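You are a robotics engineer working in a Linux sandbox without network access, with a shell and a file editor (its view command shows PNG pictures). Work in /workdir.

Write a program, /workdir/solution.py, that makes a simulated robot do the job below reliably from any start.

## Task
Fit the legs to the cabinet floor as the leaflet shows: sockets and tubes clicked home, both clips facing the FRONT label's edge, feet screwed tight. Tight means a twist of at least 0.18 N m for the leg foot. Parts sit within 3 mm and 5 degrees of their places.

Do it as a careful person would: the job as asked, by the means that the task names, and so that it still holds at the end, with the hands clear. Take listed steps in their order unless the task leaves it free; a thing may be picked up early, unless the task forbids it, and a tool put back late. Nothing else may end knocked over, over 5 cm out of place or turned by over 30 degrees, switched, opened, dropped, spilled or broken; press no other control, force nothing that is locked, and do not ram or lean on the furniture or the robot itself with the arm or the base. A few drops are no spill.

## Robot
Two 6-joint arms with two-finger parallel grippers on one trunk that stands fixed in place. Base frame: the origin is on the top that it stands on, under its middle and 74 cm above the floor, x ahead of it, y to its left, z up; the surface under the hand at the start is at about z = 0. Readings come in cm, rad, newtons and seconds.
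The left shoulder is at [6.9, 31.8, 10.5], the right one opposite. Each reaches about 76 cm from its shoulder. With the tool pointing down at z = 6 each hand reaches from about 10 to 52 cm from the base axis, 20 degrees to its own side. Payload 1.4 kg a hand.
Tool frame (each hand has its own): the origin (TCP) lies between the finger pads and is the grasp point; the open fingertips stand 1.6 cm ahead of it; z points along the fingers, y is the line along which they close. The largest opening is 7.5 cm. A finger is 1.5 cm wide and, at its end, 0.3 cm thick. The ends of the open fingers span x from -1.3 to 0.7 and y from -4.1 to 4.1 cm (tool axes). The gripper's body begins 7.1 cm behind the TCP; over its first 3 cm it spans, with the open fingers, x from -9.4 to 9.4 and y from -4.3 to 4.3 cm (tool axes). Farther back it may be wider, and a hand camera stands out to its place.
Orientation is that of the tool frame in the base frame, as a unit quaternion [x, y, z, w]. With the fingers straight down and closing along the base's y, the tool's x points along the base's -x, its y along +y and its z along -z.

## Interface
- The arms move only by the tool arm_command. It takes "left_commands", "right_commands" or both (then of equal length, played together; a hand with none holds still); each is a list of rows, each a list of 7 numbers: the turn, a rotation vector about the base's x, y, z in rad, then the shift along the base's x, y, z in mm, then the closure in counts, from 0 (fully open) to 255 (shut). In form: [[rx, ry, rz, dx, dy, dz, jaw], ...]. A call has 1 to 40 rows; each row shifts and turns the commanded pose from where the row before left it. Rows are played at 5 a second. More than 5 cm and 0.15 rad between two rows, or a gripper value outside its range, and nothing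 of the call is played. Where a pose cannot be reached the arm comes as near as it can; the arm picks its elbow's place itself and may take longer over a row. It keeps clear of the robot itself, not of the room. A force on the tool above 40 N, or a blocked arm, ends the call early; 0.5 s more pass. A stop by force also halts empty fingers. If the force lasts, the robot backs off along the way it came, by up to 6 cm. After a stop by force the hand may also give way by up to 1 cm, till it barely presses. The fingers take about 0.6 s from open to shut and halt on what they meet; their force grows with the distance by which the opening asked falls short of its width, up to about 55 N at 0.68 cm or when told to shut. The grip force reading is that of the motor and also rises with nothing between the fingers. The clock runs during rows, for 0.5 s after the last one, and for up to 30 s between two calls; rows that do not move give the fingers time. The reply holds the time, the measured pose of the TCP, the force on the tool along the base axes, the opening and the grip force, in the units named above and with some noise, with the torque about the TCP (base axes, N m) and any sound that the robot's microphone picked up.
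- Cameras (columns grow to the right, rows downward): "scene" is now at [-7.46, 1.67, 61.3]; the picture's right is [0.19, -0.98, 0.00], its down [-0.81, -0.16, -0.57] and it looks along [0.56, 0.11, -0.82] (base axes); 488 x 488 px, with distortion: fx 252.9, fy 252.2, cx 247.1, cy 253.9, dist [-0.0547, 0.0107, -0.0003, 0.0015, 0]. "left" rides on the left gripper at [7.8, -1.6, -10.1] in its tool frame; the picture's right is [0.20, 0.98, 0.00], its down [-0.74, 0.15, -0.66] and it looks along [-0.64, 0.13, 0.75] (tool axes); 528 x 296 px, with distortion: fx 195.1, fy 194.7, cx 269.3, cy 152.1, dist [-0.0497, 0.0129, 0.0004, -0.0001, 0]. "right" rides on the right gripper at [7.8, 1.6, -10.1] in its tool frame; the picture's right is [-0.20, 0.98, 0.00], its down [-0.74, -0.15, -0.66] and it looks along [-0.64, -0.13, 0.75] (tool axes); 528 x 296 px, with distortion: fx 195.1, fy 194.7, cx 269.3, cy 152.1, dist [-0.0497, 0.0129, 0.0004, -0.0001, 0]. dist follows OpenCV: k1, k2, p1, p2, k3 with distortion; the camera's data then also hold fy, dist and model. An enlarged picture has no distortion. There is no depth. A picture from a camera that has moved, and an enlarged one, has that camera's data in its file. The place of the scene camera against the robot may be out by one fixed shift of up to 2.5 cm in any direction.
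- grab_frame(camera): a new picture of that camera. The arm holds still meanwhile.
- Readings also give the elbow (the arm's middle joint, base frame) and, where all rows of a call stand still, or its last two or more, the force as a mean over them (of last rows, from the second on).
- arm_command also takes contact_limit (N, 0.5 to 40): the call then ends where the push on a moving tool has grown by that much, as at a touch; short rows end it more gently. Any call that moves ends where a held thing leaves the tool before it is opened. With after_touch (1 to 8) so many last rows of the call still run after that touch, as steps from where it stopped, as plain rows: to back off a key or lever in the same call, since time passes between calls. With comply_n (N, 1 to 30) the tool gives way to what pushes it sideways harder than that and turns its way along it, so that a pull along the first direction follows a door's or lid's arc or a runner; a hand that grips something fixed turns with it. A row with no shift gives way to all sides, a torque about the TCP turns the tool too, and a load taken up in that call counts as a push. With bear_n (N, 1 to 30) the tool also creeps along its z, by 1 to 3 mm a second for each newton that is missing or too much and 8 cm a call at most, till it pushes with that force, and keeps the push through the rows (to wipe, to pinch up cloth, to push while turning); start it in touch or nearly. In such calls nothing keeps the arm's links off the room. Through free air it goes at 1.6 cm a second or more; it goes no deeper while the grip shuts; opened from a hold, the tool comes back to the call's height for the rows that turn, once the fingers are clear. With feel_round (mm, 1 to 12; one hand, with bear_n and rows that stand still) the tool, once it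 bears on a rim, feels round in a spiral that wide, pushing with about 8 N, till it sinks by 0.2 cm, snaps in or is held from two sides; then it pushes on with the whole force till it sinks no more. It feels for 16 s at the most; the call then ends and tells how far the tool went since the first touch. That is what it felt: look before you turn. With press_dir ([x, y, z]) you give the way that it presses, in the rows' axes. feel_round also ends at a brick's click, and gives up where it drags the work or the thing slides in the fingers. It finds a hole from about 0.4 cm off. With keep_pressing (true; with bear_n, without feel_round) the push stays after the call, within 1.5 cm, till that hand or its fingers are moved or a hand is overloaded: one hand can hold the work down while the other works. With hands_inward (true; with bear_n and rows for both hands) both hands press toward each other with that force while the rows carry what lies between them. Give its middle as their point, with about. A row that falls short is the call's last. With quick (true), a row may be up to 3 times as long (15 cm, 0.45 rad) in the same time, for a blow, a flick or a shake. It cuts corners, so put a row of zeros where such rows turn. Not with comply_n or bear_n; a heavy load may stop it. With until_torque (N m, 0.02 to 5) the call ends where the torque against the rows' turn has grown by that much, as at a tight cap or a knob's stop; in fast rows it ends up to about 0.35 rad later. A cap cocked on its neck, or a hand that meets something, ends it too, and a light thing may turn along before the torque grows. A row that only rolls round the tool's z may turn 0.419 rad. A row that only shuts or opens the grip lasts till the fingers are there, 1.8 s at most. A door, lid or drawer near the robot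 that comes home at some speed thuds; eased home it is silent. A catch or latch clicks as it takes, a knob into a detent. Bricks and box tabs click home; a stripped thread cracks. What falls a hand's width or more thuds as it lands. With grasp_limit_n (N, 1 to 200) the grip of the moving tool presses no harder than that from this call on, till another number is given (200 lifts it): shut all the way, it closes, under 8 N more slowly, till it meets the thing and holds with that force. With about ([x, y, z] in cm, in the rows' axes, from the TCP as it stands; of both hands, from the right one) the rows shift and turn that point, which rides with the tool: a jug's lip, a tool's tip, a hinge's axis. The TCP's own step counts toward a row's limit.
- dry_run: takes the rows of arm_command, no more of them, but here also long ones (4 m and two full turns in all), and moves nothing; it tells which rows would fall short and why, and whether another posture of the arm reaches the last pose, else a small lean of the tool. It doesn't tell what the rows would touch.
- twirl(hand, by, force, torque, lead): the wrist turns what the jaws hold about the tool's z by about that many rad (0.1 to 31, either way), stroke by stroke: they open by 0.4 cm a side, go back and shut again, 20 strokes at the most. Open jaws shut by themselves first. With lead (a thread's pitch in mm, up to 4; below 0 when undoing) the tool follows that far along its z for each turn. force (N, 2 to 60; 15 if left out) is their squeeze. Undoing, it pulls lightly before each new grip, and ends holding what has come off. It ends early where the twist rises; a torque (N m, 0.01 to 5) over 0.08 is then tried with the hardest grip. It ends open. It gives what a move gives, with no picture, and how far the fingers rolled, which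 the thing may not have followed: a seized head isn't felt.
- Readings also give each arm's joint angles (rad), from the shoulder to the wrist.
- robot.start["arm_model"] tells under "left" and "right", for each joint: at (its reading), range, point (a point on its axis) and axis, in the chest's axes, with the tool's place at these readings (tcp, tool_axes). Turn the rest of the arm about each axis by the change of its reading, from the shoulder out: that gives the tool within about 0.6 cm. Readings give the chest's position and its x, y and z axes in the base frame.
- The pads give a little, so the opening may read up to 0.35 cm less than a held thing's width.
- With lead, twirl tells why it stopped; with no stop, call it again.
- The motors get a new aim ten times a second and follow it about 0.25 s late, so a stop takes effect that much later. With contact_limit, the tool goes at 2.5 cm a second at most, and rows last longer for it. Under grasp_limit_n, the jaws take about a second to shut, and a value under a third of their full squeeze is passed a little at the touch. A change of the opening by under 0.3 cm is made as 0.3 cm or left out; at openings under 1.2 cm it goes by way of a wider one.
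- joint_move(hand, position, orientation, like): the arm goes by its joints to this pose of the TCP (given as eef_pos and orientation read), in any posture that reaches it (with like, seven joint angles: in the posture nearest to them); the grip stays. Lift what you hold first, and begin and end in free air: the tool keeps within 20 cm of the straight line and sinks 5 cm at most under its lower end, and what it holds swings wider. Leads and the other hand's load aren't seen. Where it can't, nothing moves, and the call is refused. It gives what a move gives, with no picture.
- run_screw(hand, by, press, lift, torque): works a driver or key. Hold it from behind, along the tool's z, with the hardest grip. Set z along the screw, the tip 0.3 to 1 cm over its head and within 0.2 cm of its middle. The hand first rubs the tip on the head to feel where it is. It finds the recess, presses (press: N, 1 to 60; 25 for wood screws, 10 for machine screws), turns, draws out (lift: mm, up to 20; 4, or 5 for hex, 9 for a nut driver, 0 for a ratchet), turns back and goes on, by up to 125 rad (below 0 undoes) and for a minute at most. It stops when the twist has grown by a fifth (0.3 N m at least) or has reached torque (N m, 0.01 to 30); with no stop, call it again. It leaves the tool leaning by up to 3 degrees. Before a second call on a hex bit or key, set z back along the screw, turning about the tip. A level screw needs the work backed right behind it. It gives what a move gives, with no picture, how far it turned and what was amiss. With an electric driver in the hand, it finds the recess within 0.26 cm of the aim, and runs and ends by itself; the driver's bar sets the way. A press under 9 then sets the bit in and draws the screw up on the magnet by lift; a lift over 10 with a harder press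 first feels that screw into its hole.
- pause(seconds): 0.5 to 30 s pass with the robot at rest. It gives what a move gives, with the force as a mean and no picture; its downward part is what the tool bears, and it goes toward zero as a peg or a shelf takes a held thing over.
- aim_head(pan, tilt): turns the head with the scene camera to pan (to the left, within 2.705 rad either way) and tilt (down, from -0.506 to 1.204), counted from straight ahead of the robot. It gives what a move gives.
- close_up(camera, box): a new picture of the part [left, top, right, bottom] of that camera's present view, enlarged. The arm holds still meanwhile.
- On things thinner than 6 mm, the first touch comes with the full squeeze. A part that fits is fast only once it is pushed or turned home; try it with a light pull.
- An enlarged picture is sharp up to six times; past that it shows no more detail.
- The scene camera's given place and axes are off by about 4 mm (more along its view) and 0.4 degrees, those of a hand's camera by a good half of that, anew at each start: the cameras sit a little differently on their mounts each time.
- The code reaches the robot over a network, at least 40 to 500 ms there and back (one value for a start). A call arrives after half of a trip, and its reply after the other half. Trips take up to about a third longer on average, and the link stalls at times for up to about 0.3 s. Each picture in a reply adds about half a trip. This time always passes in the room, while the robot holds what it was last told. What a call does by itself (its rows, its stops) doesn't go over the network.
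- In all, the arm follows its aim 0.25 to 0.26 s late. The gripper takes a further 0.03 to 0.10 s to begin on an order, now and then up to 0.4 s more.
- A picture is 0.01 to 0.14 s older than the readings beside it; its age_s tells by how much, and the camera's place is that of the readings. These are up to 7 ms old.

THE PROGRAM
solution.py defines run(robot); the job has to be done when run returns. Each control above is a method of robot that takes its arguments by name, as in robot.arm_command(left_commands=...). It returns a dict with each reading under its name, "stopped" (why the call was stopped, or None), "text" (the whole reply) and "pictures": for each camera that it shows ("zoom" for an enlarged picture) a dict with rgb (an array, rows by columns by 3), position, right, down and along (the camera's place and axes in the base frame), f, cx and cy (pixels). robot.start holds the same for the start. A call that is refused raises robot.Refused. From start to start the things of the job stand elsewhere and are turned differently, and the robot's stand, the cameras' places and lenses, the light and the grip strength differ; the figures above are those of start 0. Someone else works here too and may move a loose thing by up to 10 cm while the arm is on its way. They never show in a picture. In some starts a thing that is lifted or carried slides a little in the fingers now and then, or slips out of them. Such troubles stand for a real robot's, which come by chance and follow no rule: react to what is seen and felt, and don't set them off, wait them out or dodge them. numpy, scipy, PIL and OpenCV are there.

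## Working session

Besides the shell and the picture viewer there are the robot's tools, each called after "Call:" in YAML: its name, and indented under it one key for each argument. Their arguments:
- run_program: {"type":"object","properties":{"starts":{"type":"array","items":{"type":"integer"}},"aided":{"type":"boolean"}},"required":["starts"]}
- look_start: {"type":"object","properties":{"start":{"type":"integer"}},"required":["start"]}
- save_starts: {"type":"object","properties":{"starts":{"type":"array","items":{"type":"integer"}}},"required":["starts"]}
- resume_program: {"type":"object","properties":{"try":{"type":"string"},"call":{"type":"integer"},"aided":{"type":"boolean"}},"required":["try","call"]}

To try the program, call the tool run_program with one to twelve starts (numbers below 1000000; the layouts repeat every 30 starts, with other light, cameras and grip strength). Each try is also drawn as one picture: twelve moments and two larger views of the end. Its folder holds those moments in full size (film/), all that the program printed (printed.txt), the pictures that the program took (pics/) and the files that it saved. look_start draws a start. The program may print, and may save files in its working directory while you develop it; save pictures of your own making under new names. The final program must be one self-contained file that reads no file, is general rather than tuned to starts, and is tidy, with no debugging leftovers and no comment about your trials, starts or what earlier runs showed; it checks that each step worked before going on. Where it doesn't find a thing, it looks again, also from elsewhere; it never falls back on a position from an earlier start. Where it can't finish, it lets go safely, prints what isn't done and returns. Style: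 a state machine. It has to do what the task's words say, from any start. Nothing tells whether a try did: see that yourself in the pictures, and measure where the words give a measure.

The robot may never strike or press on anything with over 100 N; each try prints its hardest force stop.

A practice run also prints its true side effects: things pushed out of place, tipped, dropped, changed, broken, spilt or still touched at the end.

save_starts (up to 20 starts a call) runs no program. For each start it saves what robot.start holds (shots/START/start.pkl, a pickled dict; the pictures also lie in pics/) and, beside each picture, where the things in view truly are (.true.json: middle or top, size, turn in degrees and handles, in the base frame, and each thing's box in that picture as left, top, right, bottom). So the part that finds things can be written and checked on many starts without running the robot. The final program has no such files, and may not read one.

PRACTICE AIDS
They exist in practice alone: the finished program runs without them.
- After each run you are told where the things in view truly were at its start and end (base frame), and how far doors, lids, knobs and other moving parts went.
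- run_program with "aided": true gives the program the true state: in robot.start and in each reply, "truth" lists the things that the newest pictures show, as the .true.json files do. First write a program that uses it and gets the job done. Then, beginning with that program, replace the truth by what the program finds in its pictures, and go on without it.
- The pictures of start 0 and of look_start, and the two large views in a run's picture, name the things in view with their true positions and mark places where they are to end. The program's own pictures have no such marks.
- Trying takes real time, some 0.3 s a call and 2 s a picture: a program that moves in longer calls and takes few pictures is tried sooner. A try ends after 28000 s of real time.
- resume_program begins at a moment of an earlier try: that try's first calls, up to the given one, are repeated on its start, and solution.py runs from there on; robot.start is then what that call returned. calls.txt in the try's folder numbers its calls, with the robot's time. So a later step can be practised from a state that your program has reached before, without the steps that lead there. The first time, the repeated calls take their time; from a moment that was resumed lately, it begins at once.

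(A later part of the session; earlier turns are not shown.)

```bash
cd /workdir; cat src/a_head.py src/b_kin.py src/c_view.py
```

```text
"""Fits four legs (socket, tube, clip, foot) to a cabinet floor. Lengths are in cm, angles in rad."""
import math
from functools import cache, cached_property
from typing import NamedTuple

import cv2
import numpy as np
from scipy import ndimage
from scipy.optimize import least_squares, linear_sum_assignment
from scipy.spatial import ConvexHull
from scipy.spatial.transform import Rotation

AHEAD, LEFT, UP = np.eye(3)
HANDS = ("left", "right")


def unit(v):
    v = np.asarray(v, float)
    return v / np.maximum(np.linalg.norm(v, axis=-1, keepdims=True), 1e-12)


def turn(rotvec):
    return Rotation.from_rotvec(rotvec).as_matrix()


def turn_about(axis, angle):
    return turn(np.multiply.outer(angle, axis))


def rotvec(matrix):
    return Rotation.from_matrix(matrix).as_rotvec()


def wrap(angle):
    return (angle + np.pi) % (2 * np.pi) - np.pi


def turn_between(a, b):
    """The shortest rotation that takes direction a to direction b."""
    a, b = unit(a), unit(b)
    axis = np.cross(a, b)
    sine = np.linalg.norm(axis)
    if sine < 1e-9:
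        return np.eye(3) if a @ b > 0 else turn(np.pi * unit(np.cross(a, [0.6, 0.8, 0.1])))
    return turn(axis / sine * math.atan2(sine, a @ b))


def tilt_of(directions):
    """The angle between unit vectors and straight up."""
    return np.arccos(np.clip(directions[..., 2], -1, 1))


class Pose:
    """A rigid placement, or a row of them: rotation R and position p."""

    def __init__(self, R=None, p=None):
        self.R = np.eye(3) if R is None else np.array(R, float)
        self.p = np.zeros(3) if p is None else np.array(p, float)
        if self.R.ndim > self.p.ndim + 1:
            self.p = np.tile(self.p, (len(self.R), 1))
        elif self.R.ndim < self.p.ndim + 1:
            self.R = np.tile(self.R, (len(self.p), 1, 1))

    def __getitem__(self, index):
        return Pose(self.R[index], self.p[index])

    def __matmul__(self, other):
        return Pose(self.R @ other.R, (self.R @ other.p[..., None])[..., 0] + self.p)

    def __call__(self, points):
        return np.asarray(points, float) @ self.R.swapaxes(-1, -2) + (self.p if self.p.ndim == 1 else self.p[:, None])

    def inv(self):
        back = self.R.swapaxes(-1, -2)
        return Pose(back, -(back @ self.p[..., None])[..., 0])

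    def shifted(self, shift):
        return Pose(self.R, self.p + shift)

    def turned(self, R, about):
        return Pose(R, about) @ self.shifted(-about)

    def toward(self, other, share):
        return Pose(turn(share * rotvec(other.R @ self.R.T)) @ self.R, self.p + share * (other.p - self.p))

    @property
    def axis(self):
        return self.R[..., 2]

    @property
    def yaw(self):
        return math.atan2(self.R[1, 0] - self.R[0, 1], self.R[0, 0] + self.R[1, 1])


def upright(p, yaw=0.0):
    return Pose(turn_about(UP, yaw), p)


def turning_point(before, after):
    """The x and y of the upright axis about which a pose has turned into another."""
    R = turn_about(UP, (after @ before.inv()).yaw)[:2, :2]
    return np.linalg.solve(np.eye(2) - R, after.p[:2] - R @ before.p[:2])


def small_motion(state):
    return Pose(turn(state[3:]), state[:3])


def grid(*axes):
    return np.stack(np.meshgrid(*axes, indexing="ij"), -1).reshape(-1, len(axes))


class Trouble(Exception):
    """A step did not go as planned."""


# ---------------------------------------------------------------- arm geometry

SHOULDER_OUT, UPPER_ARM, WRIST_LINK = 2.0, 26.4, 7.4
FOREARM = np.array([24.5, 6.0])
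TCP_FROM_WRIST = np.array([4.4, 0.0, 16.625])
TOOL_AT_ZERO = np.array([[0.0, 0, 1], [0, 1, 0], [-1, 0, 0]])


class Kinematics:
    """One arm. Its six angles are counted as on the right arm, with the wrist's yaw from its middle."""

    def __init__(self, model, chest):
        joints = [0, 1, 3, 4, 5, 6]
        side = np.sign(model["axis"][0][2])
        self.sign = np.array([side, 1, 1, 1, side, side])
        self.zero = np.array([0, 0, 0, 0, np.pi / 2, 0])
        ends = (np.array(model["range"])[joints] - self.zero[:, None]) * self.sign[:, None]
        self.low, self.high = ends.min(1), ends.max(1)
        self.base = np.array([model["point"][0][0], model["point"][0][1], model["point"][1][2] + chest[2]])

    def from_reading(self, angles):
        return (np.array(angles)[[0, 1, 3, 4, 5, 6]] - self.zero) * self.sign

    def to_reading(self, q):
        return np.insert(q * self.sign + self.zero, 2, 0.0).tolist()

    def chain(self, q):
        """Points on the joints' axes, the axes, and the tool's pose; takes one set of angles or a row of them."""
        q = np.asarray(q).T
        swing = turn_about(UP, q[0])
        upper = swing @ turn_about(LEFT, q[1])
        fore = upper @ turn_about(LEFT, q[2] - np.pi / 2)
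        link = fore @ turn_about(LEFT, q[3])
        tool = link @ turn_about(UP, -q[4]) @ turn_about(AHEAD, q[5]) @ TOOL_AT_ZERO
        shoulder = self.base + swing[..., 0] * SHOULDER_OUT
        elbow = shoulder + upper[..., 2] * UPPER_ARM
        knuckle = elbow + fore @ [FOREARM[0], 0, FOREARM[1]]
        wrist = knuckle + link[..., 0] * WRIST_LINK
        points = np.stack([self.base + 0 * wrist, shoulder, elbow, knuckle, wrist, wrist], -2)
        axes = np.stack([swing[..., 2], *[swing[..., 1]] * 3, -link[..., 2], tool[..., 2]], -2)
        return points, axes, Pose(tool, wrist + tool @ TCP_FROM_WRIST)

    def forward(self, q):
        return self.chain(q)[2]

    def jacobian(self, q):
        points, axes, tool = self.chain(q)
        return np.vstack([np.cross(axes, tool.p - points).T, axes.T])

    def inverse(self, R, p, offsets=0.0):
        """Joint angles and the room left to the nearest limit (below 0: out of reach); takes arrays of poses.
        The limits hold for the joints and for their motors, which read less by the offsets."""
        wrist = p - R @ TCP_FROM_WRIST - self.base
        swing = np.arctan2(wrist[..., 1], wrist[..., 0])
        out = np.stack([np.cos(swing), np.sin(swing), 0 * swing], -1)
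        side = np.stack([-np.sin(swing), np.cos(swing), 0 * swing], -1)
        along = R[..., 2]
        pitch = np.arctan2(-along[..., 2], (along * out).sum(-1))
        yaw = -np.arcsin(np.clip((along * side).sum(-1), -1, 1))
        link_up = out * np.sin(pitch)[..., None] + UP * np.cos(pitch)[..., None]
        roll = np.arctan2((R[..., 1] * link_up).sum(-1), -(R[..., 0] * link_up).sum(-1))
        r = np.hypot(wrist[..., 0], wrist[..., 1]) - SHOULDER_OUT - WRIST_LINK * np.cos(pitch)
        h = wrist[..., 2] + WRIST_LINK * np.sin(pitch)
        span, fore = np.hypot(r, h), np.linalg.norm(FOREARM)
        bend = np.arccos(np.clip((span ** 2 - UPPER_ARM ** 2 - fore ** 2) / (2 * UPPER_ARM * fore), -1, 1))
        shoulder = np.arctan2(r, h) - np.arctan2(fore * np.sin(bend), UPPER_ARM + fore * np.cos(bend))
        elbow = bend + math.atan2(FOREARM[1], FOREARM[0])
        q = np.stack([swing, shoulder, elbow, pitch + np.pi / 2 - shoulder - elbow, yaw, roll], -1)
        room = np.minimum(q - self.low - np.maximum(offsets, 0), self.high - q + np.minimum(offsets, 0)).min(-1)
        return q, np.minimum(room, np.minimum(0.5 * (bend - 0.3), 0.1 * (r + WRIST_LINK * np.cos(pitch) - 6.0)))


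# ---------------------------------------------------------------- pictures

CLEAR_EDGE = 2.5


class View:
    """A picture with its camera. The camera's frame has x to the right, y down and z along the view."""

    def __init__(self, picture):
        self.rgb = np.asarray(picture["rgb"])
        self.size = np.array(self.rgb.shape[1::-1])
        u, _, vt = np.linalg.svd(np.array([picture[k] for k in ("right", "down", "along")], float).T)
        self.told = Pose(u @ vt, picture["position"])
        self.pose = self.told
        self.focal = np.array([picture["f"], picture.get("fy", picture["f"])], float)
        self.centre = np.array([picture["cx"], picture["cy"]], float)
        self.dist = np.array(picture.get("dist", np.zeros(5)), float)

    def distort(self, xy):
        k1, k2, p1, p2, k3 = self.dist
        x, y = xy[..., 0], xy[..., 1]
        rr = np.minimum(x * x + y * y, 4.0)
        gain = 1 + rr * (k1 + rr * (k2 + rr * k3))
        return np.stack([x * gain + 2 * p1 * x * y + p2 * (rr + 2 * x * x),
                         y * gain + p1 * (rr + 2 * y * y) + 2 * p2 * x * y], -1)

    def pixels(self, local):
        """Pixels of points that are given in the camera's frame."""
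        return self.distort(local[..., :2] / np.maximum(local[..., 2:], 0.1)) * self.focal + self.centre

    def project(self, points):
        return self.pixels(self.pose.inv()(points))

    def rays(self, pixels):
        seen = (np.asarray(pixels, float) - self.centre) / self.focal
        xy = seen
        for _ in range(8 if self.dist.any() else 0):
            xy = xy + seen - self.distort(xy)
        return unit(np.concatenate([xy, np.ones_like(xy[..., :1])], -1)) @ self.pose.R.T

    def on_level(self, pixels, height):
        rays = self.rays(pixels)
        return self.pose.p + rays * ((height - self.pose.p[2]) / np.minimum(rays[..., 2:], -1e-3))

    def holds(self, pixels, margin=0.0):
        return ((pixels >= margin) & (pixels <= self.size - 1 - margin)).all(-1)

    def scale_at(self, point):
        """Pixels per cm at that point."""
        return self.focal[0] / max(self.pose.inv()(point)[2], 1.0)

    @cached_property
    def tones(self):
        """The picture, smoothed, with the dark tones spread."""
        return cv2.GaussianBlur(255 * (self.rgb.astype(np.float32) / 255) ** 0.7, (0, 0), 0.8)

    @cached_property
    def colours(self):
        """For each pixel its warmth (red against blue), its greenness and its brightness."""
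        red, green, blue = np.moveaxis(cv2.GaussianBlur(self.rgb.astype(np.float32), (0, 0), 1.2) + 8, 2, 0)
        return np.dstack([np.log(red / blue), np.log(green * green / red / blue), (red + green + blue) / 3])

    @cached_property
    def wood(self):
        """The colours of the table's top in this picture."""
        colours = self.colours[::3, ::3].reshape(-1, 3)
        wooden = (colours[:, 0] > 0.38) & (colours[:, 0] < 0.72) & (colours[:, 2] > 50)
        return np.median(colours[wooden], 0) if wooden.mean() > 0.03 else np.array([0.55, 0.12, 110.0])

    @cached_property
    def edge_field(self):
        """For each pixel, how clear its edge is (0 to 1) times the cosine and sine of twice the edge's direction."""
        gx, gy = (cv2.Sobel(self.tones, cv2.CV_32F, *d, scale=1 / 8) for d in ((1, 0), (0, 1)))
        field = np.dstack([(gx * gx - gy * gy).mean(2), 2 * (gx * gy).mean(2)])
        energy = np.linalg.norm(field, axis=2, keepdims=True)
        return field / (energy + CLEAR_EDGE ** 2)

    def sample(self, image, pixels):
        flat = np.asarray(pixels, np.float32).reshape(len(pixels), -1, 2)
        values = cv2.remap(image, flat, None, cv2.INTER_LINEAR, borderMode=cv2.BORDER_REPLICATE)
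        return values.reshape(np.shape(pixels)[:-1] + image.shape[2:])

    def edges_near(self, pixels, normals, reach):
        """For each pixel, the offset along its normal to the likeliest edge, and how clear that is (0 to 1)."""
        steps = np.arange(-math.ceil(reach) - 1.5, math.ceil(reach) + 1.6, 0.5)
        along = normals[:, ::-1] * [1, -1]
        line = pixels[:, None] + steps[None, :, None] * normals[:, None]
        profile = sum(self.sample(self.tones, line + side * along[:, None]) for side in (-1.5, 0, 1.5)) / 3
        slope = np.sqrt(((profile[:, 2:] - profile[:, :-2]) ** 2).mean(2))
        before, here, after, steps = slope[:, :-2], slope[:, 1:-1], slope[:, 2:], steps[2:-2]
        clear = np.where((here >= before) & (here > after), here ** 2 / (here ** 2 + CLEAR_EDGE ** 2), 0)
        best = np.argmax(clear * here ** 0.25 * np.exp(-(1.4 * steps / reach) ** 2), 1)
        a, b, c, clear = (v[np.arange(len(best)), best] for v in (before, here, after, clear))
        return steps[best] + 0.25 * np.clip((c - a) / np.maximum(2 * b - a - c, 1e-6), -1, 1), clear
```

```bash
cd /workdir; cat src/d_shape.py src/e_parts.py
```

```text
# ---------------------------------------------------------------- shapes

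def box_corners(low, high):
    return np.array([[x, y, z] for x in (low[0], high[0]) for y in (low[1], high[1]) for z in (low[2], high[2])], float)


def box_lines(low, high):
    c = box_corners(low, high)
    return [(c[i], c[i + k]) for k in (1, 2, 4) for i in range(8) if not i & k]


def bevelled_lines(low, high, bevel):
    """The edges of a box whose edges are cut off: the outlines of its six faces."""
    lines = []
    for axis in np.eye(3):
        inset = bevel * (1 - axis)
        lines += [(a, b) for a, b in box_lines(low + inset, high - inset) if (a - b) @ axis == 0]
    return np.array(lines)


def flat_lines(low, high, z):
    c = [(low[0], low[1], z), (high[0], low[1], z), (high[0], high[1], z), (low[0], high[1], z)]
    return [(c[i - 1], c[i]) for i in range(4)]


class Shape:
    """A solid: a profile of (radius, height) points turned round z, counter-clockwise, plus convex blocks.
    Its drawn edges are the profile's rims and outlines, and the given lines and circles."""

    def __init__(self, profile=(), blocks=(), lines=(), circles=()):
        self.profile = np.array(profile, float).reshape(-1, 2)
        self.blocks = [np.array(b, float) for b in blocks]
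        self.planes = [np.unique(ConvexHull(b).equations.round(6), axis=0) for b in self.blocks]
        self.lines = np.array(lines, float).reshape(-1, 2, 3)
        self.circles = list(circles)
        self.start, self.end = self.profile, np.roll(self.profile, -1, 0)
        self.normal = unit((self.end - self.start)[:, ::-1] * [1, -1])
        ring = np.linspace(0, 2 * np.pi, 16, endpoint=False)
        rims = [np.c_[r * np.cos(ring), r * np.sin(ring), z + 0 * ring] for r, z in self.profile]
        self.corners = np.vstack(rims + self.blocks + [self.lines.reshape(-1, 3)])
        self.middle = (self.corners.min(0) + self.corners.max(0)) / 2
        self.radius = np.linalg.norm(self.corners - self.middle, axis=1).max()

    def gap(self, points):
        """How far points lie outside the solid, its bores counted as filled."""
        gap, across = np.full(len(points), np.inf), np.hypot(points[:, 0], points[:, 1])
        for (r0, z0), (r1, z1) in zip(self.start, self.end):
            if z1 > z0:
                out, over = across - max(r0, r1), np.abs(points[:, 2] - (z0 + z1) / 2) - (z1 - z0) / 2
                gap = np.minimum(gap, np.hypot(np.maximum(out, 0), np.maximum(over, 0)) + np.minimum(np.maximum(out, over), 0))
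        for planes in self.planes:
            gap = np.minimum(gap, (points @ planes[:, :3].T + planes[:, 3]).max(1))
        return gap

    def hit(self, eye, rays):
        """How far each unit ray from the eye goes till it meets the solid (inf where it misses)."""
        reach = np.full(len(rays), np.inf)
        to_middle = self.middle - eye
        near = to_middle @ to_middle - np.maximum(rays @ to_middle, 0) ** 2 < self.radius ** 2
        rays, found = rays[near], reach[near]
        with np.errstate(divide="ignore", invalid="ignore"):
            flat_a, flat_b, flat_c = (rays[:, :2] ** 2).sum(1), rays[:, :2] @ eye[:2], eye[:2] @ eye[:2]
            for (r0, z0), (r1, z1) in zip(self.start, self.end):
                if z0 == z1:
                    t = (z0 - eye[2]) / rays[:, 2]
                    rr = flat_c + t * (2 * flat_b + t * flat_a)
                    found = np.where((t > 0) & (t < found) & ((rr - r0 * r0) * (rr - r1 * r1) <= 0), t, found)
                elif r0 + r1 > 0:
                    slope = (r1 - r0) / (z1 - z0)
                    at_eye, rate = r0 + slope * (eye[2] - z0), slope * rays[:, 2]
                    a, b = flat_a - rate ** 2, flat_b - at_eye * rate
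                    root = np.sqrt(b * b - a * (flat_c - at_eye ** 2))
                    for t in ((-b - root) / a, (-b + root) / a):
                        z = eye[2] + t * rays[:, 2]
                        found = np.where((t > 0) & (t < found) & ((z - z0) * (z - z1) <= 0), t, found)
            for planes in self.planes:
                rate = rays @ planes[:, :3].T
                t = -(planes[:, :3] @ eye + planes[:, 3]) / rate
                enter, leave = np.where(rate < 0, t, 0).max(1), np.where(rate >= 0, t, np.inf).min(1)
                found = np.where((enter < leave) & (enter < found), enter, found)
        reach[near] = found
        return reach

    def edges(self, eye, spacing):
        """Points on the edges that can be seen from the eye, and the edges' directions there."""
        points, directions, lifted = [], [], []

        def add_line(a, b, outward):
            count = max(1, round(np.linalg.norm(b - a) / spacing))
            points.append(a + (np.arange(count)[:, None] + 0.5) / count * (b - a))
            directions.append(np.tile(unit(b - a), (count, 1)))
            lifted.append(points[-1] + 0.02 * outward)

        def add_circle(centre, r, outward):
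            angle = np.linspace(0, 2 * np.pi, max(12, round(2 * np.pi * r / spacing)), endpoint=False)
            radial = np.c_[np.cos(angle), np.sin(angle), 0 * angle]
            points.append(centre + r * radial)
            directions.append(radial[:, [1, 0, 2]] * [-1, 1, 0])
            lifted.append(points[-1] + 0.02 * (outward[0] * radial + outward[1] * UP))

        for i, ((r0, z0), (r1, z1)) in enumerate(zip(self.start, self.end)):
            if r0 > 0:
                add_circle(UP * z0, r0, unit(self.normal[i] + self.normal[i - 1]))
            if r0 == r1 and z1 > z0 and np.hypot(*eye[:2]) > r0:
                for side in (-1, 1):
                    angle = math.atan2(eye[1], eye[0]) + side * math.acos(r0 / np.hypot(*eye[:2]))
                    radial = np.array([math.cos(angle), math.sin(angle), 0])
                    add_line(r0 * radial + UP * z0, r0 * radial + UP * z1, radial)
        for a, b in self.lines:
            add_line(a, b, np.zeros(3))
        for centre, r in self.circles:
            add_circle(np.array(centre), r, (0, 1))
        points, directions, lifted = np.vstack(points), np.vstack(directions), np.vstack(lifted) - eye
        seen = self.hit(eye, unit(lifted)) > np.linalg.norm(lifted, axis=1) - 0.03
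        return points[seen], directions[seen]


class Body:
    """A shape at a pose."""

    def __init__(self, shape, pose):
        self.shape, self.pose = shape, pose

    def moved(self, motion):
        return Body(self.shape, motion @ self.pose)

    def hit(self, eye, rays):
        return self.shape.hit(self.pose.inv()(eye), rays @ self.pose.R)

    @property
    def middle(self):
        return self.pose(self.shape.middle)

    @property
    def corners(self):
        return self.pose(self.shape.corners)

    def gap(self, points):
        return self.shape.gap(self.pose.inv()(points))

    def silhouette(self, view, step=2):
        """The pixels of the view that the body covers."""
        covered = np.zeros(view.size[::-1], bool)
        local = view.pose.inv()(self.corners)
        if (local[:, 2] < 1).all():
            return covered
        box = np.array([[0, 0], view.size]) if (local[:, 2] < 1).any() else view.pixels(local)
        (left, top), (right, bottom) = (np.clip(c, 0, view.size).astype(int) for c in (box.min(0) - 2, box.max(0) + 3))
        rows, columns = np.arange(top, bottom, step), np.arange(left, right, step)
        if len(rows) and len(columns):
            met = np.isfinite(self.hit(view.pose.p, view.rays(grid(rows, columns)[:, ::-1] + (step - 1) / 2)))
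            met = met.reshape(len(rows), -1).repeat(step, 0).repeat(step, 1)
            covered[top:bottom, left:right] = met[:bottom - top, :right - left]
        return covered


def rod(a, b, radius):
    length = np.linalg.norm(b - a)
    return Body(Shape([(0, 0), (radius, 0), (radius, length), (0, length)]), Pose(turn_between(UP, b - a), a))


def unhidden(eye, points, screens, slack=0.1):
    """Which points none of the screening bodies hides from the eye."""
    distance = np.linalg.norm(points - eye, axis=1)
    rays, seen = (points - eye) / distance[:, None], np.ones(len(points), bool)
    for screen in screens:
        seen &= screen.hit(eye, rays) > distance - slack
    return seen


def seen_edges(view, bodies, screens=(), gap=5.0):
    """The bodies' edge points that the view shows, about so many pixels apart, and their directions."""
    eye, points, directions = view.pose.p, [], []
    for body in bodies:
        uneven = 8 < body.shape.radius > 0.25 * np.linalg.norm(body.middle - eye)
        spacing = 0.2 if uneven else np.clip(gap / view.scale_at(body.middle), body.shape.radius / 60, 0.8)
        p, d = body.shape.edges(body.pose.inv()(eye), spacing)
        p, d = body.pose(p), d @ body.pose.R.T
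        local = view.pose.inv()(p)
        pixels = view.pixels(local)
        keep = (local[:, 2] > 2) & view.holds(pixels, 3) & (np.abs((unit(local) * (d @ view.pose.R)).sum(1)) < 0.97)
        if uneven:
            shares = np.minimum(np.linalg.norm(view.project(p + spacing * d) - pixels, axis=1) / gap, 1)
            keep &= np.diff(np.floor(np.cumsum(shares)), prepend=0) > 0
        keep[keep] = unhidden(eye, p[keep], [b for b in list(bodies) + list(screens) if b is not body])
        points.append(p[keep])
        directions.append(d[keep])
    return np.vstack(points), np.vstack(directions)


def edge_pixels(view, points, directions):
    pixels = view.project(points)
    along = unit(view.project(points + 0.01 * directions) - pixels)
    return pixels, along[:, ::-1] * [1, -1]


def doubled(normals):
    """The cosine and sine of twice the normals' direction."""
    return np.c_[normals[:, 0] ** 2 - normals[:, 1] ** 2, 2 * normals.prod(1)]


def shift_scores(view, pixels, normals, reach, blur=1.2):
    """How well edges at these pixels match the picture's for each shift of up to reach pixels each way."""
    reach = int(reach)
    low, high = np.floor(pixels.min(0)).astype(int), np.ceil(pixels.max(0)).astype(int) + 1
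    stencil = np.zeros((*(high - low)[::-1], 2), np.float32)
    at = np.round(pixels).astype(int) - low
    np.add.at(stencil, (at[:, 1], at[:, 0]), doubled(normals))
    field = np.pad(view.edge_field, ((reach + 1,) * 2, (reach + 1,) * 2, (0, 0)))
    field = field[low[1] + 1:high[1] + 2 * reach + 1, low[0] + 1:high[0] + 2 * reach + 1]
    return cv2.GaussianBlur(cv2.matchTemplate(field, stencil, cv2.TM_CCORR), (0, 0), blur) / len(pixels)


class Fit:
    """Moves a rigid group of bodies till its edges lie on the pictures' edges.
    The motion is counted about and along the axes of frame; slack gives its expected size (3 shifts, 3 turns)."""

    def __init__(self, views, bodies, frame, slack, screens=()):
        self.views, self.bodies, self.frame, self.screens = views, bodies, frame, list(screens)
        self.slack = np.maximum(np.array(slack, float), 1e-5)
        self.state, self.spread = np.zeros(6), np.diag(self.slack ** 2)
        self.match, self.count = 0.0, 0

    def motion_of(self, state):
        return self.frame @ Pose(turn(state[3:]), state[:3]) @ self.frame.inv()

    @property
    def motion(self):
        return self.motion_of(self.state)

    def edges(self, view):
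        motion = self.motion
        points, directions = seen_edges(view, [b.moved(motion) for b in self.bodies], self.screens)
        return motion.inv()(points), directions @ motion.R

    def linear(self, view, points, directions):
        """The edge points' pixels and normals, and how the pixels move with the state."""
        motion = self.motion
        pixels, normals = edge_pixels(view, motion(points), directions @ motion.R.T)
        rates = [(view.project(self.motion_of(self.state + 1e-4 * step)(points)) - pixels) / 1e-4 for step in np.eye(6)]
        return pixels, normals, np.stack(rates, -1)

    def solve(self, rates, offsets, weights):
        stiffness = (rates.T * weights) @ rates + np.diag(self.slack ** -2.0)
        self.spread = np.linalg.inv(stiffness)
        return self.spread @ ((rates.T * weights) @ offsets - self.state / self.slack ** 2)

    def starts(self, view, reach, count):
        """States in which the edges, shifted as a whole by up to reach pixels, match best, with their scores."""
        points, directions = self.edges(view)
        if len(points) < 12:
            return []
        pixels, normals, rates = self.linear(view, points, directions)
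        scores = shift_scores(view, pixels, normals, reach)
        rows, columns = np.nonzero(scores == ndimage.maximum_filter(scores, 7))
        rates, found = rates.reshape(-1, 6), []
        gain = np.linalg.solve(rates.T @ rates / len(points) + np.diag(self.slack ** -2.0), rates.T / len(points))
        for k in np.argsort(-scores[rows, columns])[:count]:
            shift = np.array([columns[k], rows[k]]) - int(reach)
            found.append((scores[rows[k], columns[k]], self.state + gain @ np.tile(shift, len(points))))
        return found

    def refine(self, reaches=(8, 5, 3, 2)):
        for reach in reaches:
            edges = [(view, *self.edges(view)) for view in self.views]
            edges = [e for e in edges if len(e[1])]
            self.match, self.count = 0.0, sum(len(e[1]) for e in edges)
            if self.count < 12:
                break
            for _ in range(2):
                rates, offsets, clear = [], [], []
                for view, points, directions in edges:
                    pixels, normals, rate = self.linear(view, points, directions)
                    offset, clarity = view.edges_near(pixels, normals, reach)
                    rates.append(np.einsum("nik,ni->nk", rate, normals))
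                    offsets.append(offset)
                    clear.append(clarity)
                rates, offsets, clear = np.vstack(rates), np.concatenate(offsets), np.concatenate(clear)
                step = np.zeros(6)
                for width in (0.6 * reach, 0.35 * reach, 0.3 * reach):
                    weights = clear / (1 + ((offsets - rates @ step) / width) ** 2) ** 2
                    step = self.solve(rates, offsets, weights / (0.5 + 0.5 * reach) ** 2)
                self.state = self.state + step
                self.match = float(np.mean(clear * np.exp(-0.5 * (offsets - rates @ step) ** 2)))
        return self

    def best_of(self, starts, reaches):
        """Refines each of the starts and keeps the one that ends best.
        An end that shows much less of the bodies than was expected counts as a worse match."""
        self.state = np.zeros(6)
        ends, expected = [], sum(len(self.edges(view)[0]) for view in self.views)
        for self.state in starts:
            self.refine(reaches)
            self.match *= min(1.0, 1.25 * self.count / max(expected, 1)) ** 0.5
            ends.append((self.state, self.spread, self.match, self.count))
        if ends:
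            self.state, self.spread, self.match, self.count = max(ends, key=lambda e: e[2] - 0.002 * ((e[0] / self.slack) ** 2).sum())
        return self

    def search(self, reach, guesses=(np.zeros(6),), count=3, reaches=(8, 5, 3, 2)):
        """Starts from the guessed states, each shifted by up to reach pixels in the first view."""
        starts = []
        for self.state in np.array(guesses, float):
            starts += self.starts(self.views[0], reach, count)
        return self.best_of([state for _, state in sorted(starts, key=lambda start: -start[0])[:count]], reaches)

    def scan(self, reach, step=0.15, count=3, reaches=(8, 5, 3, 2)):
        """Starts from the shifts, of up to reach cm along each axis, that match best in all views together."""
        ticks = np.arange(-reach, reach + step / 2, step)
        shifts = grid(ticks, ticks, ticks)
        scores = np.zeros(len(shifts))
        for view in self.views:
            points, directions = self.edges(view)
            if len(points):
                stride = 1 + len(points) // 400
                pixels, normals, rates = self.linear(view, points[::stride], directions[::stride])
                shifted = pixels + np.einsum("nik,sk->sni", rates[..., :3], shifts)
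                field = view.sample(cv2.GaussianBlur(view.edge_field, (0, 0), 1.5), shifted)
                scores += stride * np.einsum("sni,ni->s", field, doubled(normals))
        peaks = np.nonzero(scores == ndimage.maximum_filter(scores.reshape([len(ticks)] * 3), 5).ravel())[0]
        return self.best_of([np.r_[shifts[k], 0, 0, 0] for k in peaks[np.argsort(-scores[peaks])[:count]]], reaches)


# ---------------------------------------------------------------- the things of the job

BOARD_TOP = 2.0
HOLES = np.array([[8.0, 14.5, 0], [-7.5, 14.5, 0], [8.0, -14.5, 0], [-7.5, -14.5, 0]])
FRONT_LABEL = ((-12.3, -5.5), (-9.3, 5.5))
BOARD = Shape(blocks=[box_corners((-13, -20, -1.8), (13, 20, 0))],
              lines=box_lines((-13, -20, -1.8), (13, 20, 0)) + flat_lines((0, -5), (4, 5), 0.03) + flat_lines(*FRONT_LABEL, 0.03),
              circles=[(hole, 1.77) for hole in HOLES])
BOARD_PRINT = Shape(blocks=[box_corners((-14.3, -21.3, -2), (14.3, 21.3, -1.7)), box_corners((-0.3, -5.3, 0), (4.3, 5.3, 0.05)),
                            box_corners((-12.6, -5.8, 0), (-9, 5.8, 0.05))])

HOLDER_TOP, HOLDER_HOLE_FLOOR = 2.2, 1.0
HOLDER_HOLES = grid([-4.5, 4.5], [-4.5, 4.5], [0.0])
HOLDER = Shape(blocks=[box_corners((-7, -7, -HOLDER_TOP), (7, 7, 0))], lines=flat_lines((-7, -7), (7, 7), 0),
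               circles=[(hole, 1.36) for hole in HOLDER_HOLES])

SHEET = Pose(turn(LEFT * (0.5 - np.pi / 2)), UP * 0.2)
LEAFLET = Shape(blocks=[np.vstack([SHEET(grid([0, 30.1], [-21, 21], [0])), grid([0, 19.3], [-21, 21], [0])])],
                lines=SHEET(np.array(flat_lines((0, -21), (30.1, 21), 0.02) + flat_lines((2.05, -19.4), (10.95, -5.7), 0.02))))

PLATE, NECK = ((3.3, -2.6, 0), (3.7, 2.6, 1.8)), ((2.0, -0.8, 0.3), (3.4, 0.8, 1.5))
PLATE_LINES, NECK_LINES = bevelled_lines(*PLATE, 0.09), bevelled_lines(*NECK, 0.09)


class Grip(NamedTuple):
    """Where a part can be taken: at a height on its axis, or aside of it across a flat face; ahead: nearer the fingertips."""
    height: float
    width: float
    cost: float = 0.0
    aside: float = 0.0
    ahead: float = 0.0


class Kind:
    """A kind of part. Its frame stands on its axis at its lower end.
    tone: its brightness against the table's.
    rests: the turns, in degrees, that bring it into its other resting postures.
    home: its height over the board when fitted. depth: how far it goes in. loose: how much of that is left to push or screw."""

    def __init__(self, name, shape, legs, tone, grips, rests, home, depth, loose):
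        self.name, self.shape, self.legs, self.tone, self.grips = name, shape, legs, tone, grips
        self.home, self.depth, self.loose, self.round = home, depth, loose, not shape.blocks
        self.postures = [self.resting(turn(np.radians(rest))) for rest in [(0, 0, 0), *rests]]

    def resting(self, R):
        middle = R @ (UP * self.shape.middle[2])
        return Pose(R, [-middle[0], -middle[1], -(self.shape.corners @ R[2]).min()])

    def has_yaw(self, pose):
        return not self.round or abs(pose.axis[2]) < 0.99


SOCKET = Kind("socket", Shape([(0, 0), (1.5, 0), (1.7, 0.2), (1.7, 0.9), (2.9, 0.9), (2.9, 1.18), (2.8, 1.29), (2.3, 1.29),
                               (2.15, 1.5), (2.15, 3.7), (1.93, 3.7), (1.75, 3.52), (1.75, 1.2), (0, 1.2)]),
              legs=(0, 1, 2, 3), tone=(0.15, 0.62), grips=(Grip(3.6, 4.3), Grip(1.05, 5.8, 1.5)), rests=((0, 106.7, 0), (0, 180, 0)),
              home=-0.9, depth=0.9, loose=0.25)
TUBE = Kind("tube", Shape([(0, 0), (1.5, 0), (1.7, 0.2), (1.7, 4.0), (2.1, 4.0), (2.1, 4.4), (1.7, 4.4), (1.7, 8.65),
                           (1.55, 8.8), (1.36, 8.8), (1.22, 8.65), (1.22, 3.0), (0, 3.0)]),
            legs=(0, 1, 2, 3), tone=(0.45, 1.25), rests=((0, 84, 0), (0, 180, 0)),
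            grips=(Grip(7.0, 3.4), Grip(6.6, 3.4, 0.5, ahead=0.7), Grip(2.0, 3.4, 0.8), Grip(2.0, 3.4, 1.2, ahead=0.7)),
            home=0.35, depth=2.45, loose=0.25)
CLIP = Kind("clip", Shape([(1.9, 0), (2.19, 0), (2.19, 1.8), (1.9, 1.8), (1.75, 1.65), (1.75, 0.15)],
                          [PLATE_LINES.reshape(-1, 3), NECK_LINES.reshape(-1, 3)],
                          [*PLATE_LINES, *(line for line in NECK_LINES if line[0, 0] != line[1, 0])]),
            legs=(1, 3), tone=(0.7, 2.6), rests=((0, 90, 0), (89.9, 5.3, -5.3)),
            grips=(Grip(2.2, 4.38), Grip(0.9, 4.38, 1.5), Grip(2.2, 5.89, 0.1, aside=0.755), Grip(0.9, 5.89, 1.5, aside=0.755)),
            home=4.75, depth=4.4, loose=0.0)
FOOT = Kind("foot", Shape([(0, 0), (0.88, 0), (1.19, 0.31), (1.19, 2.6), (1.65, 2.6), (1.65, 3.1), (2.6, 3.1), (2.6, 4.5),
                           (2.5, 4.6), (2.0, 4.6), (2.0, 4.45), (0, 4.45)]),
            legs=(0, 1, 2, 3), tone=(0.25, 0.85), rests=((0, 63.2, 0), (0, 180, 0)),
            grips=(Grip(3.9, 5.2), Grip(4.5, 5.2, 1.0), Grip(2.7, 5.2, 1.5), Grip(0.8, 2.38, 1.0)),
            home=6.55, depth=2.6, loose=0.9)
KINDS = (SOCKET, TUBE, CLIP, FOOT)


class Part(Body):
    """A part that is not fitted yet, and how well it matched the picture that showed it."""

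    def __init__(self, kind, pose, score=0.0):
        super().__init__(kind.shape, pose)
        self.kind, self.score = kind, score


class Seat:
    """The place of one part on one leg. Its state is "empty", "loose" or "fast"."""

    def __init__(self, kind, leg):
        self.kind, self.leg, self.state, self.yaw = kind, leg, "empty", 0.0
        self.home = upright(HOLES[leg] + UP * kind.home, np.pi)

    @property
    def pose(self):
        """Where its part is or is to be put, in the board's frame."""
        return self.home @ upright(UP * self.kind.loose * (self.state != "fast"), self.yaw * (self.state == "loose"))

    def __str__(self):
        x, y = HOLES[self.leg, :2]
        return f"the {'front' if x < 0 else 'back'} {'left' if y > 0 else 'right'} {self.kind.name}"


class World:
    """What is known to be on the table."""

    def __init__(self):
        self.board = self.leaflet = self.holder = None
        self.parts = []
        self.seats = [Seat(kind, leg) for kind in KINDS for leg in kind.legs]

    def assembly(self, without=None):
        """The board with all that sits in its seats."""
        filled = [seat for seat in self.seats if seat.state != "empty" and seat is not without]
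        return [Body(BOARD, self.board)] + [Body(seat.kind.shape, self.board @ seat.pose) for seat in filled]

    def furniture(self):
        return [Body(shape, pose) for shape, pose in ((LEAFLET, self.leaflet), (HOLDER, self.holder)) if pose]

    def bodies(self, without=None):
        return self.assembly(without) + self.furniture() + [part for part in self.parts if part is not without]

    def missing(self, parts):
        """The kinds of which more are needed than there are among these parts."""
        needed = [seat.kind for seat in self.seats if seat.state == "empty"]
        return [kind for kind in KINDS if needed.count(kind) > sum(part.kind is kind for part in parts)]

    def level(self, point):
        """The height of what a part would rest on at that place."""
        if (np.abs(self.board.inv()(point)[:2]) < (13, 20)).all():
            return BOARD_TOP
        if self.holder and (np.abs(self.holder.inv()(point)[:2]) < 7).all():
            in_hole = np.linalg.norm((self.holder(HOLDER_HOLES) - point)[:, :2], axis=1).min() < 1.6
            return HOLDER_HOLE_FLOOR if in_hole else HOLDER_TOP
        return 0.0


# ---------------------------------------------------------------- the robot's own shape

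FINGER = np.array([[0.75, 0, 1.65], [0.75, 0.35, 1.65], [-0.3, 0, 1.5], [-0.3, 0.35, 1.5], [-5.5, 0, -4], [-5.5, 2.6, -5.5],
                   [0.75, 2.7, -4.6], [0.75, 2.7, -7.2], [0.75, 0, -7.2], [-5.5, 0, -7.2]])
ARM_PLATE = Shape(blocks=[box_corners((-4.2, -10.5, -10.5), (4.2, 10.5, -10))])
POLE = [rod(np.zeros(3), UP * 3, 6.0), rod(UP * 2, np.array([-21.0, 0, 52]), 3.0)]
HEAD = rod(np.array([-13.0, 0, 50]), np.array([-13.0, 0, 72]), 13.0)
TRUNK_AXIS = rod(np.zeros(3), UP * 38, 1.0)


def gripper_shape(width, margin=0.0):
    grown = FINGER + margin * np.sign(FINGER - [0, 0.2, 0])
    fingers = [(grown + [0, width / 2, 0]) * [1, side, 1] for side in (-1, 1)]
    return Shape(blocks=fingers + [box_corners((-9.4, -4.3, -11), (0.8 + margin, 4.3, -6.2 + margin))])


PARKED_HAND = Shape(blocks=[box_corners((-10, -7, -14), (11, 7, 2))])


def arm_base(kin, margin=0.0):
    return [Body(ARM_PLATE, upright(kin.base)), rod(kin.base * [1, 1, 0], kin.base + UP * 3, 4.8 + margin)]


def arm_links(kin, q, margin=0.0):
    (_, shoulder, elbow, knuckle, wrist, _), _, tool = kin.chain(q)
    ends = [(shoulder, elbow), (elbow - unit(knuckle - elbow) * 4, knuckle), (knuckle, wrist),
            (wrist - tool.axis * 3, wrist + tool.axis * 10)]
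    return [rod(a, b, radius + margin) for (a, b), radius in zip(ends, (4.3, 5.5, 4.5, 5.0))]
```

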